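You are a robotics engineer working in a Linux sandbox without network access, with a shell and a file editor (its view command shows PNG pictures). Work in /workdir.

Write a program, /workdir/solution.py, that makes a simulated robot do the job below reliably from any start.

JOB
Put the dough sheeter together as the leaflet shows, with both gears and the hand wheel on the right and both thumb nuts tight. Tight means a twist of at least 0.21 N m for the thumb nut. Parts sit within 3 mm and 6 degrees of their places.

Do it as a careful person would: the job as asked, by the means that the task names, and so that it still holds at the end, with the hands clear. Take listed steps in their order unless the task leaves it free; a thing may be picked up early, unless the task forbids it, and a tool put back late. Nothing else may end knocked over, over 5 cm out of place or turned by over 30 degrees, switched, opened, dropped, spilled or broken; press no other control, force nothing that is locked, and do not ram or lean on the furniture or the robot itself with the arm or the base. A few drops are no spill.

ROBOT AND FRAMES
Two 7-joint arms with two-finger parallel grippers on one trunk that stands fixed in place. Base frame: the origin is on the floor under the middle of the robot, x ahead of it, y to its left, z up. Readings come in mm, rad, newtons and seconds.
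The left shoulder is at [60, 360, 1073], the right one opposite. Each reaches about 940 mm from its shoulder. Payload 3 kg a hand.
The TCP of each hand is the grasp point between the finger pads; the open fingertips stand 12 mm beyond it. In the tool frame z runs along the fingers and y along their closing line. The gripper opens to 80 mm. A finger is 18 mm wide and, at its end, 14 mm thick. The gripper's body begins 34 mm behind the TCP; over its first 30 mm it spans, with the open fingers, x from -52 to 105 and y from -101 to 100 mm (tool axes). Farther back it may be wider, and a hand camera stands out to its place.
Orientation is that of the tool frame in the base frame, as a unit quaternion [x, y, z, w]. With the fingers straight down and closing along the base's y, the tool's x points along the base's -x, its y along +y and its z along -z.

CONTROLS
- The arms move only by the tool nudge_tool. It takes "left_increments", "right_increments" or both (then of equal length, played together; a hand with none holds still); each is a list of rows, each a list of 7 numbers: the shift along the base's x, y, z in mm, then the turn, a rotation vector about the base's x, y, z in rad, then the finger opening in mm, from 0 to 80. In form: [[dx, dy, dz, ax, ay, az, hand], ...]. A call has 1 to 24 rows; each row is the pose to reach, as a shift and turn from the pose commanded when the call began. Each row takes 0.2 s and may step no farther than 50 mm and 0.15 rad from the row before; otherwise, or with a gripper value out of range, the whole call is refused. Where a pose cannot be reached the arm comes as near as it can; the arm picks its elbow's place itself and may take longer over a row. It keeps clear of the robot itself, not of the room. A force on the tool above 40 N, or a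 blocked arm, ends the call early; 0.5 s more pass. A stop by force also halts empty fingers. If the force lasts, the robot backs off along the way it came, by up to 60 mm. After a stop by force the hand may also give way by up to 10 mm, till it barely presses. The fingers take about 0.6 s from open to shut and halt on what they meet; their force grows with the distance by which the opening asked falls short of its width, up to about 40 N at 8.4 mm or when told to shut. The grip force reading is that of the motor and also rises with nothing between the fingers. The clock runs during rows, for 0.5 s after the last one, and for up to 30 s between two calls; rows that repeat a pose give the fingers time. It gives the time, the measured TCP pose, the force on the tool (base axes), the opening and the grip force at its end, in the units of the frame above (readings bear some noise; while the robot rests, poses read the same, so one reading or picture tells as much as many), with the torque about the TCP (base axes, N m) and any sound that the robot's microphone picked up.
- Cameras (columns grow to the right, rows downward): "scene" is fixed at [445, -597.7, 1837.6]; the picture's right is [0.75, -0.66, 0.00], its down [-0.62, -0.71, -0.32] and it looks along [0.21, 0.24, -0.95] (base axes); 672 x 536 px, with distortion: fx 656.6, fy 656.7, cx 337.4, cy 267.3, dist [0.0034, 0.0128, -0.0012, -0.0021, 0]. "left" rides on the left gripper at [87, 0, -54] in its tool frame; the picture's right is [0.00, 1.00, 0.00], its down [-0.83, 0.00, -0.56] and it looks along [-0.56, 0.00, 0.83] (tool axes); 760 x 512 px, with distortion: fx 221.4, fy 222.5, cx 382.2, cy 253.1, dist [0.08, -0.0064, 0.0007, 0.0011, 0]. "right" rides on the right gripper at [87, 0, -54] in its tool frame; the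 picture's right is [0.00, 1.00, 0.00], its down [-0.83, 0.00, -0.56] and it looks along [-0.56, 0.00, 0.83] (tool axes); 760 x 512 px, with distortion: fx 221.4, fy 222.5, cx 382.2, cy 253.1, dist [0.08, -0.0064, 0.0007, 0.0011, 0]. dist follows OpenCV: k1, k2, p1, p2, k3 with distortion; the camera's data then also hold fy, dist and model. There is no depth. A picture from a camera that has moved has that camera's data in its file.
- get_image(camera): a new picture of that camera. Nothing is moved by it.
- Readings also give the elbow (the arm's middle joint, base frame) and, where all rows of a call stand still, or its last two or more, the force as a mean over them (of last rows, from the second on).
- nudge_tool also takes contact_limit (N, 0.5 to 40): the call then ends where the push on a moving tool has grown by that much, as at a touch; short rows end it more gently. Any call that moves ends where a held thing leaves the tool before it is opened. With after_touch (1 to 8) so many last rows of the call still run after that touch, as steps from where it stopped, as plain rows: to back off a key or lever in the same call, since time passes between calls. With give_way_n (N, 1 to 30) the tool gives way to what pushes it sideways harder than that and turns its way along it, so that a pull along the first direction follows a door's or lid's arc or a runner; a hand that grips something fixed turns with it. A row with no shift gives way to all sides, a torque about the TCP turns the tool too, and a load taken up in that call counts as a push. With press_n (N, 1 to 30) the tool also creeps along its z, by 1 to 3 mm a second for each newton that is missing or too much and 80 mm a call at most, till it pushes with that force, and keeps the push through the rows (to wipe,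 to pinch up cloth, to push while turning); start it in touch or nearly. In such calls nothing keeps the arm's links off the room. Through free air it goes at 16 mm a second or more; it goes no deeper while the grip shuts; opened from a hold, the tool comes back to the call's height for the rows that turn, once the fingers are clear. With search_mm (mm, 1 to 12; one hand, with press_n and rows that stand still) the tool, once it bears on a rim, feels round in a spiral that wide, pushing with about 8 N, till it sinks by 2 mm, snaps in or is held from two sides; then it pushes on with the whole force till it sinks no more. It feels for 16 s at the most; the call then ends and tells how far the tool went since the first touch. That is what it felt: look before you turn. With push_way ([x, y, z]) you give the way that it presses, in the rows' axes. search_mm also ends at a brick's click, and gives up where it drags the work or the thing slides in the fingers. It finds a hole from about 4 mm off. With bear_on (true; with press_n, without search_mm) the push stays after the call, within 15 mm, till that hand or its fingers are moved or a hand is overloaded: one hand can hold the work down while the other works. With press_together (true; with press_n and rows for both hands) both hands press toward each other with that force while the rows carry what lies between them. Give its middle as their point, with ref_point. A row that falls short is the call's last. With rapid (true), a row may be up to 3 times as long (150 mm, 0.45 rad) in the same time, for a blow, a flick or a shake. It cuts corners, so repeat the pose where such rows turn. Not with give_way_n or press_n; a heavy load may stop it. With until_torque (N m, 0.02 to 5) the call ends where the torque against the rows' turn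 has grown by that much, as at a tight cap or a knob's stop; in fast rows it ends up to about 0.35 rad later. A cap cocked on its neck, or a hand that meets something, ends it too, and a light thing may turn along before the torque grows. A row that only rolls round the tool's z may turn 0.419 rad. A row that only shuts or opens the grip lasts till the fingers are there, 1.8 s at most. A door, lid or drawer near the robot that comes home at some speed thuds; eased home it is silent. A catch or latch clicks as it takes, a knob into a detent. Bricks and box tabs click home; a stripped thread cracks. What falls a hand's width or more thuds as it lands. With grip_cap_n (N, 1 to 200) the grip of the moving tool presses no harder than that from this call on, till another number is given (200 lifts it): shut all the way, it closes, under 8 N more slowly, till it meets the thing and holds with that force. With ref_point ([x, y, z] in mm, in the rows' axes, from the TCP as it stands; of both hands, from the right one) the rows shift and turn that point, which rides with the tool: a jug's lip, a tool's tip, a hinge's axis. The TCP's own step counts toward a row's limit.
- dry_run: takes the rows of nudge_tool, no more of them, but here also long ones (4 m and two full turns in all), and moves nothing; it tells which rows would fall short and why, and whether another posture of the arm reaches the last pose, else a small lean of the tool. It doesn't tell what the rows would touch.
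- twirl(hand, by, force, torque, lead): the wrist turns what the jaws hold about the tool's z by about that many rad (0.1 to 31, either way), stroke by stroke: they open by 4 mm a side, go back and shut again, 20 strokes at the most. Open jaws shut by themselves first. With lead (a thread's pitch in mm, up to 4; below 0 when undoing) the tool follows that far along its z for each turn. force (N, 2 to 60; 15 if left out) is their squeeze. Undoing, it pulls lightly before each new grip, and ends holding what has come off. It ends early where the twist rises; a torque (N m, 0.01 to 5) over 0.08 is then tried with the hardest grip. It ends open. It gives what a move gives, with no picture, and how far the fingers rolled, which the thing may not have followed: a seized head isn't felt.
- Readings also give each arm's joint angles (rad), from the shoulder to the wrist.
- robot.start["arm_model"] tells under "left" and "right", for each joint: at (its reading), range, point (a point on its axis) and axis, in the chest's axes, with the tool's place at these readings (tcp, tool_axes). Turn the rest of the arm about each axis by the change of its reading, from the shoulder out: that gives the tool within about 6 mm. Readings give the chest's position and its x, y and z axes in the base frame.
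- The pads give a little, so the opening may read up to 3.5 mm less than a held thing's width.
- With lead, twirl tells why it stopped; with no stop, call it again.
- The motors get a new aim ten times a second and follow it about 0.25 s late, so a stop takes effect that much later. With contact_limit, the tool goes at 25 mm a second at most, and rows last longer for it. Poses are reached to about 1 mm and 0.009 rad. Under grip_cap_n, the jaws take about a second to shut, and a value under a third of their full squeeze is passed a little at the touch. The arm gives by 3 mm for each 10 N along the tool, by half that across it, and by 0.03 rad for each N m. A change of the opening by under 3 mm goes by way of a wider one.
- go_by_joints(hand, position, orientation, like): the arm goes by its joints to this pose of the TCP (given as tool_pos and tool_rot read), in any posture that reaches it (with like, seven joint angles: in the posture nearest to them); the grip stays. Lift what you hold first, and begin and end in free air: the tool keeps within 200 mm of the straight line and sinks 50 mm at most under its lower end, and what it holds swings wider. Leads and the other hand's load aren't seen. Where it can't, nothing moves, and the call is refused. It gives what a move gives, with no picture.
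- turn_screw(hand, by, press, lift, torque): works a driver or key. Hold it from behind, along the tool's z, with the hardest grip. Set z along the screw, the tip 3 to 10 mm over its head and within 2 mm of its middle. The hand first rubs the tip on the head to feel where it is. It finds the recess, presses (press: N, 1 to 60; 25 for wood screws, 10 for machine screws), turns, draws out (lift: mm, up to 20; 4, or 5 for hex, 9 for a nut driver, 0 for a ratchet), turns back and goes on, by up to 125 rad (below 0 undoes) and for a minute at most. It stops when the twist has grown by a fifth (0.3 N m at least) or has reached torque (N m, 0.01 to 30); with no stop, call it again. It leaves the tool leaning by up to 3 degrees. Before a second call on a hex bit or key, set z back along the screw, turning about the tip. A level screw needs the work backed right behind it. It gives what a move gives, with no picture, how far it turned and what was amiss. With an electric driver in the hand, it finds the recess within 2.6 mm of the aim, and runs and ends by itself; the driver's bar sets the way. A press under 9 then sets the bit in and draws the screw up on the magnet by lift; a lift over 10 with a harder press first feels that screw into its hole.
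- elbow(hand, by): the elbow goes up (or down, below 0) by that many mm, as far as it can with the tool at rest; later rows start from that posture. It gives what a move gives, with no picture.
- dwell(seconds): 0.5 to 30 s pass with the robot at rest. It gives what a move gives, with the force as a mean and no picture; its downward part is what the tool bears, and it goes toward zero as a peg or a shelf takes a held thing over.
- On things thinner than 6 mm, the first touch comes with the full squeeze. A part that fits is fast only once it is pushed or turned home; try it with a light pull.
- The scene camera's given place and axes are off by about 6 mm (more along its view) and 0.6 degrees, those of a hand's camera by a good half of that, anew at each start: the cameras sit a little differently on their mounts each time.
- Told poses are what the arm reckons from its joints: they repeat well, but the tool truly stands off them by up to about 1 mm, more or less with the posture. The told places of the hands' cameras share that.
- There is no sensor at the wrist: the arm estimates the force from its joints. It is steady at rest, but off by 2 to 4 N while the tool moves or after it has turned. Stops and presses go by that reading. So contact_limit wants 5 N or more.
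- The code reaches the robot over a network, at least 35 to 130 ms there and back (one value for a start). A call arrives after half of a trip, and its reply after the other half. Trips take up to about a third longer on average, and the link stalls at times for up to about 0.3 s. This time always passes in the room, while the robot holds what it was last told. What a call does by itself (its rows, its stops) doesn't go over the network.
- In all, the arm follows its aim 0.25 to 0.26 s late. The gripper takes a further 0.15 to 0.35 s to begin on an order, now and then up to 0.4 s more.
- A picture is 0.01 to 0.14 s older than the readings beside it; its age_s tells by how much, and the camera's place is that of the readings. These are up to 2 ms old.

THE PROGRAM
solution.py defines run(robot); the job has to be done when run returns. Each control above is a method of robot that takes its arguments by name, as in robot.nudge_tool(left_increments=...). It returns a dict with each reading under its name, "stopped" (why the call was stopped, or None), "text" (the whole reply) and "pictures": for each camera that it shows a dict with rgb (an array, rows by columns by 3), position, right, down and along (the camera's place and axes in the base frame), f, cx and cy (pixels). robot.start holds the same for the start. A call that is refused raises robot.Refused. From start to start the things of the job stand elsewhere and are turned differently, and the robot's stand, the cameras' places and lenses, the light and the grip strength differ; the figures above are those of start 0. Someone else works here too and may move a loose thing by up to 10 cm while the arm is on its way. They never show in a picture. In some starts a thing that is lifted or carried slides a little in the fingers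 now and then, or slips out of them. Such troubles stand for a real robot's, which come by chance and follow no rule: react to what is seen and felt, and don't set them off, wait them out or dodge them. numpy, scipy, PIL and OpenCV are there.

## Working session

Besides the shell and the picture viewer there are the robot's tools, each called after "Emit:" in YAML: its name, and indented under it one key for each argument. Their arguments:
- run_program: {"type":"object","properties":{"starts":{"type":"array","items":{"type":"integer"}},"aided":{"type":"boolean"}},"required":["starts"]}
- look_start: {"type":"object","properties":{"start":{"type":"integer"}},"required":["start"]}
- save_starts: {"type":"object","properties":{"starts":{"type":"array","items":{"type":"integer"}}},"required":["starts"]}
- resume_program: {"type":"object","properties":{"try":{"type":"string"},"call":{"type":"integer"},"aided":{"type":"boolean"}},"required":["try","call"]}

Start 0 reads:
clock: 0.0
left_tool_pos: [512.5, -96.2, 1084.1]
left_tool_rot: [0.0, 1.0, 0.0, 0.0]
left_wrist_force: [0.0, 0.0, 0.0]
left_ft_torque: [0.0, 0.0, 0.0]
left_opening: 79.9
left_grasp_force: 0.0
left_joint angles: [0.805, 0.281, -0.017, 1.662, 0.005, 1.199, 0.787]
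left_elbow: [177.0, 241.1, 1354.2]
right_tool_pos: [379.1, -472.3, 1002.9]
right_tool_rot: [0.0, 1.0, 0.0, 0.0]
right_wrist_force: [0.0, 0.0, 0.0]
right_ft_torque: [0.0, 0.0, 0.0]
right_opening: 79.9
right_grasp_force: 0.1
right_joint angles: [-0.367, -0.572, 0.03, 2.813, 0.021, 0.902, -0.356]
right_elbow: [-34.2, -321.1, 1383.1]
chest position: [-0.0, -0.1, 1073.0]
chest axes: [[1.0, 0.0, 0.0], [0.0, 1.0, 0.0], [0.0, 0.0, 1.0]]
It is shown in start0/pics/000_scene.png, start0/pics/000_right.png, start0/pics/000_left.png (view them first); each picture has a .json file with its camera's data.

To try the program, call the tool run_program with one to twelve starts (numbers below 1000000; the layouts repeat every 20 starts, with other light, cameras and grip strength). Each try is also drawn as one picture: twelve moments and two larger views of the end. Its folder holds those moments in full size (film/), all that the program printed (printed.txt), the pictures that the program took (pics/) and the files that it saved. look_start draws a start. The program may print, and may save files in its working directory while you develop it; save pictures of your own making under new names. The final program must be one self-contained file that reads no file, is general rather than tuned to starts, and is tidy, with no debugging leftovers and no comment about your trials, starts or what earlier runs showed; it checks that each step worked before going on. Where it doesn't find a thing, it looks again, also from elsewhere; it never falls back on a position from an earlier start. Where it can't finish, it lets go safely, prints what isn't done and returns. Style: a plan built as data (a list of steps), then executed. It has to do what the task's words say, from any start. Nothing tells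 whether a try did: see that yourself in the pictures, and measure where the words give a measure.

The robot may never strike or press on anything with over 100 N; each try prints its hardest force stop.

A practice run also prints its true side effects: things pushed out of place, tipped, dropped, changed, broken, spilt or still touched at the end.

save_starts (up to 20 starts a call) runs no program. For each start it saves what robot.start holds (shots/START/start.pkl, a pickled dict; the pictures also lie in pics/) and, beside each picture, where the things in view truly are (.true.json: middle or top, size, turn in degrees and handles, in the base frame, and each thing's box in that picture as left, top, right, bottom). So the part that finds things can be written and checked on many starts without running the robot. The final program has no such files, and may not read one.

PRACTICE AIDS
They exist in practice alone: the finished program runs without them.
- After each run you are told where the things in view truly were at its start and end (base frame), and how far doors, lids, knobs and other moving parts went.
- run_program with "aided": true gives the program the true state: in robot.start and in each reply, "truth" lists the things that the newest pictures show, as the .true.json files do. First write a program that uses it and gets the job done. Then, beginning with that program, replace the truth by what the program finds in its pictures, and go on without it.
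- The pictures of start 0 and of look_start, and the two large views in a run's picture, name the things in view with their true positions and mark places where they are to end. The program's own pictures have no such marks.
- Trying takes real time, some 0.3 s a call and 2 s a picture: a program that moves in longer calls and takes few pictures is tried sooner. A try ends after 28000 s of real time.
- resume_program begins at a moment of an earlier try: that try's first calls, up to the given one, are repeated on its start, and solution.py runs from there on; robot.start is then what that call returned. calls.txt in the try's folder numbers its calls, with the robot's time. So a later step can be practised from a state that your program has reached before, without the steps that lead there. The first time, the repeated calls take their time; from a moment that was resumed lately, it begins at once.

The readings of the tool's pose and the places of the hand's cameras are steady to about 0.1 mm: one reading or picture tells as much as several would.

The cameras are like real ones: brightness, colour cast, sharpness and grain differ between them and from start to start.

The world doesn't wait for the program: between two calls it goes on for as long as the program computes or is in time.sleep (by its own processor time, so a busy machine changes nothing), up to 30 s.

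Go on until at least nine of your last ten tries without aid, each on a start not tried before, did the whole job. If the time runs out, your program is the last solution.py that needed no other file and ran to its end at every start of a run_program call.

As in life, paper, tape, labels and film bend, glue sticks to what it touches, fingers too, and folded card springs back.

```bash
cd /workdir; ls -laR . | head -50; cat start0/pics/*.json; nproc; free -g
```

```text
.:
total 16
drwxr-xr-x  4 agent agent 4096 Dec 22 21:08 .
drwxr-xr-x 22 root  root  4096 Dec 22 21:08 ..
drwxr-xr-x  2 agent agent 4096 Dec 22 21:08 pics
drwxr-xr-x  3 agent agent 4096 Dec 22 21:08 start0

./pics:
total 8
drwxr-xr-x 2 agent agent 4096 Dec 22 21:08 .
drwxr-xr-x 4 agent agent 4096 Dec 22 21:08 ..

./start0:
total 12
drwxr-xr-x 3 agent agent 4096 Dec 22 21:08 .
drwxr-xr-x 4 agent agent 4096 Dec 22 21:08 ..
drwxr-xr-x 2 agent agent 4096 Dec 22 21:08 pics

./start0/pics:
total 1472
drwxr-xr-x 2 agent agent   4096 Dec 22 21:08 .
drwxr-xr-x 3 agent agent   4096 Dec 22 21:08 ..
-rw-r--r-- 1 agent agent    268 Jan  1  1970 000_left.json
-rw-r--r-- 1 agent agent 576292 Jan  1  1970 000_left.png
-rw-r--r-- 1 agent agent    269 Jan  1  1970 000_right.json
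-rw-r--r-- 1 agent agent 417374 Jan  1  1970 000_right.png
-rw-r--r-- 1 agent agent    276 Jan  1  1970 000_scene.json
-rw-r--r-- 1 agent agent 490557 Jan  1  1970 000_scene.png
{"position": [426.2, -96.0, 1137.6], "right": [-0.0013, 1.0, 0.0001], "down": [0.8264, 0.001, 0.5631], "along": [0.5631, 0.0008, -0.8264], "f": 221.4, "cx": 382.2, "cy": 253.1, "fy": 222.5, "dist": [0.08, -0.0064, 0.0007, 0.0011, 0], "model": "radial", "age_s": 0.022}{"position": [293.2, -471.8, 1055.8], "right": [-0.0007, 1.0, 0.0003], "down": [0.8263, 0.0004, 0.5631], "along": [0.5631, 0.0007, -0.8264], "f": 221.4, "cx": 382.2, "cy": 253.1, "fy": 222.5, "dist": [0.08, -0.0064, 0.0007, 0.0011, 0], "model": "radial", "age_s": 0.04}{"position": [445.0, -597.7, 1837.6], "right": [0.7528, -0.6582, 0.0], "down": [-0.6237, -0.7134, -0.3195], "along": [0.2103, 0.2405, -0.9476], "f": 656.6, "cx": 337.4, "cy": 267.3, "fy": 656.7, "dist": [0.0034, 0.0128, -0.0012, -0.0021, 0], "model": "radial", "age_s": 0.018}2
               total        used        free      shared  buff/cache   available
Mem:               3           0           3           0           0           3
Swap:              0           0           0
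```

View /workdir/start0/pics/000_scene.png

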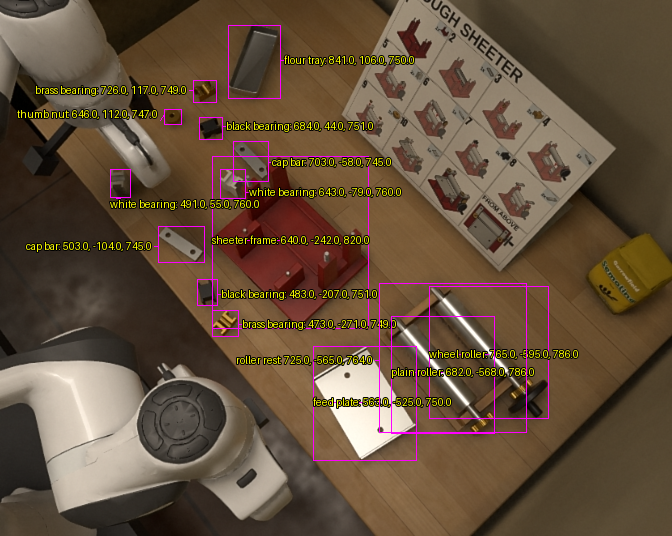

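View /workdir/start0/pics/000_right.png

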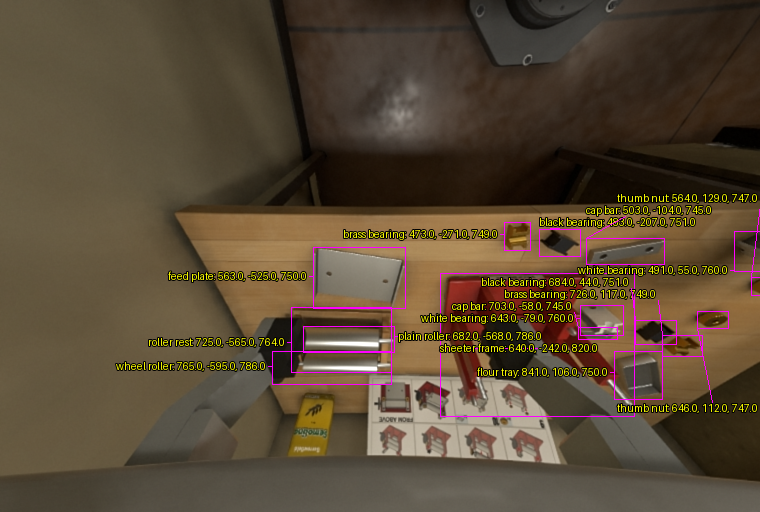

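View /workdir/start0/pics/000_left.png

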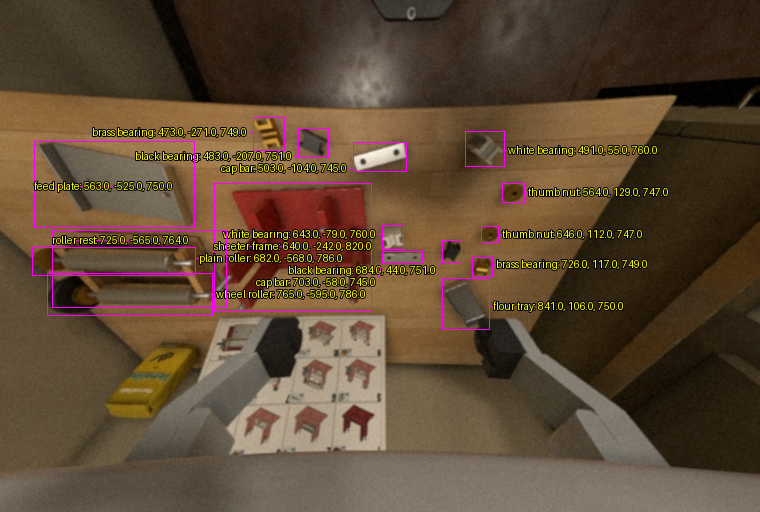

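Emit:
save_starts:
  starts: [0,1,2,3,4,5,6,7,8,9,10,11,12,13,14,15,16,17,18,19]

```text
shots/0: start.pkl, pics/000_scene.true.json, pics/000_right.true.json, pics/000_left.true.json
shots/1: start.pkl, pics/000_scene.true.json, pics/000_right.true.json, pics/000_left.true.json
shots/2: start.pkl, pics/000_scene.true.json, pics/000_right.true.json, pics/000_left.true.json
shots/3: start.pkl, pics/000_scene.true.json, pics/000_right.true.json, pics/000_left.true.json
shots/4: start.pkl, pics/000_scene.true.json, pics/000_right.true.json, pics/000_left.true.json
shots/5: start.pkl, pics/000_scene.true.json, pics/000_right.true.json, pics/000_left.true.json
shots/6: start.pkl, pics/000_scene.true.json, pics/000_right.true.json, pics/000_left.true.json
shots/7: start.pkl, pics/000_scene.true.json, pics/000_right.true.json, pics/000_left.true.json
shots/8: start.pkl, pics/000_scene.true.json, pics/000_right.true.json, pics/000_left.true.json
shots/9: start.pkl, pics/000_scene.true.json, pics/000_right.true.json, pics/000_left.true.json
shots/10: start.pkl, pics/000_scene.true.json, pics/000_right.true.json, pics/000_left.true.json
shots/11: start.pkl, pics/000_scene.true.json, pics/000_right.true.json, pics/000_left.true.json
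shots/12: start.pkl, pics/000_scene.true.json, pics/000_right.true.json, pics/000_left.true.json
shots/13: start.pkl, pics/000_scene.true.json, pics/000_right.true.json, pics/000_left.true.json
shots/14: start.pkl, pics/000_scene.true.json, pics/000_right.true.json, pics/000_left.true.json
shots/15: start.pkl, pics/000_scene.true.json, pics/000_right.true.json, pics/000_left.true.json
shots/16: start.pkl, pics/000_scene.true.json, pics/000_right.true.json, pics/000_left.true.json
shots/17: start.pkl, pics/000_scene.true.json, pics/000_right.true.json, pics/000_left.true.json
shots/18: start.pkl, pics/000_scene.true.json, pics/000_right.true.json, pics/000_left.true.json
shots/19: start.pkl, pics/000_scene.true.json, pics/000_right.true.json, pics/000_left.true.json
```

```bash
cd /workdir; ls -R shots | head -40; ls pics; cat shots/0/pics/*scene.true.json; python3 -V; python3 -c "import cv2,scipy,numpy;print(cv2.__version__,scipy.__version__,numpy.__version__)"; pip list 2>/dev/null; which gcc g++ cc
```

```text
shots:
0
1
10
11
12
13
14
15
16
17
18
19
2
3
4
5
6
7
8
9

shots/0:
pics
start.pkl

shots/0/pics:
000_left.json
000_left.png
000_left.true.json
000_right.json
000_right.png
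000_right.true.json
000_scene.json
000_scene.png
000_scene.true.json

shots/1:
pics
start.pkl
{"time_s": 0.0, "things": [{"name": "sheeter frame", "centre": [640.0, -242.0, 820.0], "size": [226.0, 170.0, 161.0], "yaw": -87.0, "tilt": 0, "foot_top_z": [740.0, 901.0], "box": [212, 156, 368, 328]}, {"name": "flour tray", "centre": [841.0, 106.0, 750.0], "size": [150.0, 58.0, 20.0], "yaw": -146.0, "tilt": 0, "foot_top_z": [740.0, 760.0], "box": [228, 25, 280, 98]}, {"name": "brass bearing", "centre": [726.0, 117.0, 749.0], "size": [23.0, 36.0, 18.0], "yaw": -96.0, "tilt": 0, "foot_top_z": [740.0, 758.0], "box": [193, 80, 216, 102]}, {"name": "brass bearing", "centre": [473.0, -271.0, 749.0], "size": [23.0, 36.0, 18.0], "yaw": -80.0, "tilt": 0, "foot_top_z": [740.0, 758.0], "box": [212, 310, 238, 336]}, {"name": "white bearing", "centre": [643.0, -79.0, 760.0], "size": [23.0, 36.0, 41.0], "yaw": -166.0, "tilt": 0, "foot_top_z": [740.0, 781.0], "box": [220, 169, 245, 198]}, {"name": "white bearing", "centre": [491.0, 55.0, 760.0], "size": [23.0, 36.0, 41.0], "yaw": 144.0, "tilt": 0, "foot_top_z": [740.0, 781.0], "box": [110, 169, 130, 197]}, {"name": "black bearing", "centre": [483.0, -207.0, 751.0], "size": [23.0, 36.0, 21.0], "yaw": -25.0, "tilt": 0, "foot_top_z": [740.0, 761.0], "box": [197, 279, 217, 305]}, {"name": "black bearing", "centre": [684.0, 44.0, 751.0], "size": [23.0, 36.0, 21.0], "yaw": -106.0, "tilt": 0, "foot_top_z": [740.0, 761.0], "box": [199, 117, 222, 139]}, {"name": "wheel roller", "centre": [765.0, -595.0, 786.0], "size": [267.0, 76.0, 76.0], "yaw": -93.0, "tilt": 6, "foot_top_z": [744.0, 827.0], "box": [429, 286, 548, 418]}, {"name": "plain roller", "centre": [682.0, -568.0, 786.0], "size": [220.0, 40.0, 40.0], "yaw": -93.0, "tilt": 6, "foot_top_z": [764.0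, 808.0], "box": [391, 316, 494, 433]}, {"name": "cap bar", "centre": [703.0, -58.0, 745.0], "size": [22.0, 84.0, 10.0], "yaw": 1.0, "tilt": 0, "foot_top_z": [740.0, 750.0], "box": [233, 141, 268, 181]}, {"name": "cap bar", "centre": [503.0, -104.0, 745.0], "size": [22.0, 84.0, 10.0], "yaw": -166.0, "tilt": 0, "foot_top_z": [740.0, 750.0], "box": [158, 226, 204, 262]}, {"name": "feed plate", "centre": [563.0, -525.0, 750.0], "size": [152.0, 104.0, 20.0], "yaw": 80.0, "tilt": 0, "foot_top_z": [740.0, 760.0], "box": [313, 346, 416, 460]}, {"name": "thumb nut", "centre": [646.0, 112.0, 747.0], "size": [30.0, 30.0, 14.0], "yaw": 92.0, "tilt": 0, "foot_top_z": [740.0, 754.0], "box": [164, 109, 181, 124]}, {"name": "thumb nut", "centre": [564.0, 129.0, 747.0], "size": [30.0, 30.0, 14.0], "yaw": -128.0, "tilt": 0, "foot_top_z": [740.0, 754.0]}, {"name": "roller rest", "centre": [725.0, -565.0, 764.0], "size": [200.0, 150.0, 48.0], "yaw": -93.0, "tilt": 0, "foot_top_z": [740.0, 788.0], "box": [379, 283, 526, 432]}]}Python 3.13.15
4.12.0 1.16.1 2.3.5which: no gcc in (/usr/local/sbin:/usr/local/bin:/usr/sbin:/usr/bin:/sbin:/bin)
which: no g++ in (/usr/local/sbin:/usr/local/bin:/usr/sbin:/usr/bin:/sbin:/bin)
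which: no cc in (/usr/local/sbin:/usr/local/bin:/usr/sbin:/usr/bin:/sbin:/bin)
```

```bash
cd /workdir; cat > /tmp/a.py <<'E'
import pickle, json, numpy as np, cv2
s=pickle.load(open('shots/0/start.pkl','rb'))
for k,v in s.items():
    if k!='pictures': print(k, v)
print({k:{kk:(vv if kk!='rgb' else vv.shape) for kk,vv in v.items()} for k,v in s['pictures'].items()})
ims=[]
for i in range(20):
    s=pickle.load(open(f'shots/{i}/start.pkl','rb'))
    ims.append(s['pictures']['scene']['rgb'][:,:,::-1])
    print(i, s['left_tool_pos'], s['right_tool_pos'], s['chest position'], s['pictures']['scene']['position'], ims[-1].shape, s['pictures']['left']['rgb'].shape, s['pictures']['left']['f'], s['pictures']['scene']['f'])
for j in range(4):
    r=[cv2.resize(im,(672,536)) for im in ims[j*6:j*6+6]]
    while len(r)<6: r.append(r[0]*0)
    cv2.imwrite(f'/tmp/m{j}.png', np.vstack([np.hstack(r[:3]),np.hstack(r[3:])]))
E
python3 /tmp/a.py
```

```text
stopped None
text clock: 0.0
left_tool_pos: [512.5, -96.2, 1084.1]
left_tool_rot: [0.0, 1.0, 0.0, 0.0]
left_wrist_force: [0.0, 0.0, 0.0]
left_ft_torque: [0.0, 0.0, 0.0]
left_opening: 79.9
left_grasp_force: 0.0
left_joint angles: [0.805, 0.281, -0.017, 1.662, 0.005, 1.199, 0.787]
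left_elbow: [177.0, 241.1, 1354.2]
right_tool_pos: [379.1, -472.3, 1002.9]
right_tool_rot: [0.0, 1.0, 0.0, 0.0]
right_wrist_force: [0.0, 0.0, 0.0]
right_ft_torque: [0.0, 0.0, 0.0]
right_opening: 79.9
right_grasp_force: 0.1
right_joint angles: [-0.367, -0.572, 0.03, 2.813, 0.021, 0.902, -0.356]
right_elbow: [-34.2, -321.1, 1383.1]
chest position: [-0.0, -0.1, 1073.0]
chest axes: [[1.0, 0.0, 0.0], [0.0, 1.0, 0.0], [0.0, 0.0, 1.0]]
clock 0.0
left_tool_pos [512.5, -96.2, 1084.1]
left_tool_rot [0.0, 1.0, 0.0, 0.0]
left_wrist_force [0.0, 0.0, 0.0]
left_ft_torque [0.0, 0.0, 0.0]
left_opening 79.9
left_grasp_force 0.0
left_joint angles [0.805, 0.281, -0.017, 1.662, 0.005, 1.199, 0.787]
left_elbow [177.0, 241.1, 1354.2]
right_tool_pos [379.1, -472.3, 1002.9]
right_tool_rot [0.0, 1.0, 0.0, 0.0]
right_wrist_force [0.0, 0.0, 0.0]
right_ft_torque [0.0, 0.0, 0.0]
right_opening 79.9
right_grasp_force 0.1
right_joint angles [-0.367, -0.572, 0.03, 2.813, 0.021, 0.902, -0.356]
right_elbow [-34.2, -321.1, 1383.1]
chest position [-0.0, -0.1, 1073.0]
chest axes [[1.0, 0.0, 0.0], [0.0, 1.0, 0.0], [0.0, 0.0, 1.0]]
arm_model {'left': {'at': [0.8046, 0.28065, -0.0171, 1.66208, 0.00506, 1.19869, 0.78714], 'range': [[-2.86234, 2.86234], [-1.72788, 1.72788], [-2.86234, 2.86234], [0.10472, 3.03687], [-2.86234, 2.86234], [-0.57596, 3.12414], [-3.64774, 2.07694]], 'point': [[60.0, 360.0, 0.0], [60.0, 360.0, 0.0], [120.7, 296.9, 303.6], [176.7, 240.8, 280.8], [450.2, -33.9, 218.1], [450.2, -33.9, 218.1], [512.4, -96.3, 111.1]], 'axis': [[0.0, 0.0, -1.0], [0.7206, 0.6934, 0.0], [-0.192, 0.1996, -0.9609], [0.7091, 0.7051, 0.0047], [-0.6581, 0.6595, 0.3634], [0.7078, 0.7064, 0.0], [-0.0002, 0.0002, 1.0]], 'slides': [False, False, False, False, False, False, False], 'tcp': [512.4, -96.3, 11.1], 'tool_axes':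 [[-1.0, -0.0008, -0.0002], [-0.0008, 1.0, -0.0002], [0.0002, -0.0002, -1.0]]}, 'right': {'at': [-0.36739, -0.57317, 0.03054, 2.81277, 0.02112, 0.90181, -0.35517], 'range': [[-2.86234, 2.86234], [-1.72788, 1.72788], [-2.86234, 2.86234], [0.10472, 3.03687], [-2.86234, 2.86234], [-0.57596, 3.12414], [-3.64774, 2.07694]], 'point': [[60.0, -360.0, 0.0], [60.0, -360.0, 0.0], [-99.9, -298.5, 265.5], [-34.4, -321.0, 310.2], [296.7, -441.8, 136.8], [296.7, -441.8, 136.8], [379.2, -472.4, 29.8]], 'axis': [[0.0, 0.0, 1.0], [0.3592, 0.9333, 0.0], [-0.5061, 0.1948, 0.8402], [0.3351, 0.9421, -0.0165], [0.7356, -0.2725, -0.6202], [0.3474, 0.9377, 0.0], [0.0001, 0.0, -1.0]], 'slides': [False, False, False, False, False, False, False], 'tcp': [379.2, -472.4, -70.2], 'tool_axes': [[-1.0, -0.0004, -0.0001], [-0.0004, 1.0, 0.0], [0.0001, 0.0, -1.0]]}}
{'scene': {'position': array([ 445. , -597.7, 1837.6]), 'right': array([ 0.7528, -0.6582,  0.    ]), 'down': array([-0.6237, -0.7134, -0.3195]), 'along': array([ 0.2103,  0.2405, -0.9476]), 'f': 656.6, 'cx': 337.4, 'cy': 267.3, 'fy': 656.7, 'dist': array([ 0.0034,  0.0128, -0.0012, -0.0021,  0.    ]), 'model': 'radial', 'age_s': 0.018, 'rgb': (536, 672, 3)}, 'right': {'position': array([ 293.2, -471.8, 1055.8]), 'right': array([-7.e-04,  1.e+00,  3.e-04]), 'down': array([8.263e-01, 4.000e-04, 5.631e-01]), 'along': array([ 5.631e-01,  7.000e-04, -8.264e-01]), 'f': 221.4, 'cx': 382.2, 'cy': 253.1, 'fy': 222.5, 'dist': array([ 0.08  , -0.0064,  0.0007,  0.0011,  0.    ]), 'model': 'radial', 'age_s': 0.04, 'rgb': (512, 760, 3)}, 'left': {'position': array([ 426.2,  -96. , 1137.6]), 'right': array([-1.3e-03,  1.0e+00,  1.0e-04]), 'down': array([0.8264, 0.001 , 0.5631]), 'along': array([ 5.631e-01,  8.000e-04, -8.264e-01]), 'f': 221.4, 'cx': 382.2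, 'cy': 253.1, 'fy': 222.5, 'dist': array([ 0.08  , -0.0064,  0.0007,  0.0011,  0.    ]), 'model': 'radial', 'age_s': 0.022, 'rgb': (512, 760, 3)}}
0 [512.5, -96.2, 1084.1] [379.1, -472.3, 1002.9] [-0.0, -0.1, 1073.0] [ 445.  -597.7 1837.6] (536, 672, 3) (512, 760, 3) 221.4 656.6
1 [586.4, 118.2, 1104.9] [379.2, -369.3, 1088.1] [-0.2, 0.0, 1073.2] [ 337.5 -205.3 1840.5] (536, 672, 3) (512, 760, 3) 221.4 607.9
2 [601.2, 221.3, 1031.3] [532.2, -220.8, 1048.9] [0.1, 0.0, 1073.1] [  46.8   19.5 1856.8] (536, 672, 3) (512, 760, 3) 221.4 702.3
3 [546.1, 167.4, 1096.1] [472.7, -207.6, 1100.4] [0.0, -0.0, 1073.0] [  -2.5  654.9 1293.8] (536, 672, 3) (512, 760, 3) 221.4 613.9
4 [405.9, 60.4, 1098.2] [558.4, -366.4, 1028.9] [-0.2, 0.1, 1072.9] [ 347.   159.9 1857.8] (536, 672, 3) (512, 760, 3) 221.4 515.8
5 [610.4, 125.6, 1012.2] [623.6, -314.1, 1007.4] [-0.0, -0.1, 1073.1] [ 153.2  749.6 1405.5] (536, 672, 3) (512, 760, 3) 221.4 543.2
6 [571.7, 174.9, 1045.1] [577.0, -292.9, 1005.2] [-0.0, -0.1, 1072.9] [ 307.1  280.2 1860.2] (536, 672, 3) (512, 760, 3) 221.4 555.8
7 [633.4, 216.6, 1026.7] [566.1, -207.6, 1006.6] [0.0, 0.3, 1073.0] [ 226.4 -266.3 1838. ] (536, 672, 3) (512, 760, 3) 221.4 620.0
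8 [484.4, -26.6, 1006.2] [356.1, -406.3, 1056.3] [0.3, -0.1, 1072.9] [ 142.8  720.6 1315.8] (536, 672, 3) (512, 760, 3) 221.4 718.3
9 [574.8, 218.8, 1034.5] [528.1, -288.0, 1110.6] [-0.1, -0.1, 1072.9] [ 120.9  750.1 1407.6] (536, 672, 3) (512, 760, 3) 221.4 527.1
10 [579.4, 241.9, 1059.2] [451.4, -266.6, 1038.7] [-0.0, -0.0, 1073.1] [ 255.4  -26.2 1893.1] (536, 672, 3) (512, 760, 3) 221.4 682.8
11 [587.1, 193.4, 1040.4] [505.4, -267.0, 1101.5] [0.3, -0.1, 1073.0] [   7.1  -89.6 1862.4] (536, 672, 3) (512, 760, 3) 221.4 713.8
12 [538.3, 173.6, 1071.8] [587.0, -312.1, 1049.2] [0.0, -0.0, 1073.0] [ 276.6 -350.6 1916.8] (536, 672, 3) (512, 760, 3) 221.4 620.7
13 [504.8, 154.5, 1068.3] [588.5, -263.1, 1089.6] [-0.1, -0.2, 1072.9] [ 197.   281.  2159.4] (536, 672, 3) (512, 760, 3) 221.4 718.3
14 [480.0, 72.2, 1009.3] [460.5, -343.8, 1038.7] [-0.1, 0.0, 1073.1] [ 224.9  305.8 2142.3] (536, 672, 3) (512, 760, 3) 221.4 670.1
15 [484.3, 6.7, 1092.8] [441.1, -434.7, 1013.0] [0.0, -0.0, 1073.0] [ 416.8 -453.3 1845.9] (536, 672, 3) (512, 760, 3) 221.4 636.8
16 [407.4, 45.9, 1076.3] [453.4, -344.7, 1090.0] [-0.1, 0.1, 1072.9] [ 123.  -401.7 2218.2] (536, 672, 3) (512, 760, 3) 221.4 718.3
17 [532.2, 138.5, 1044.4] [546.2, -357.1, 1027.1] [0.1, 0.0, 1073.0] [ 169.6 -221.7 1826.3] (536, 672, 3) (512, 760, 3) 221.4 676.5
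18 [407.4, 53.8, 1105.8] [485.2, -449.7, 1041.1] [0.1, 0.1, 1072.9] [ 290.3 -374.8 1831.7] (536, 672, 3) (512, 760, 3) 221.4 669.1
19 [529.6, 110.3, 1047.1] [563.8, -304.1, 1070.4] [0.1, -0.1, 1073.0] [ 143.1   -7.2 1864.2] (536, 672, 3) (512, 760, 3) 221.4 651.4
```

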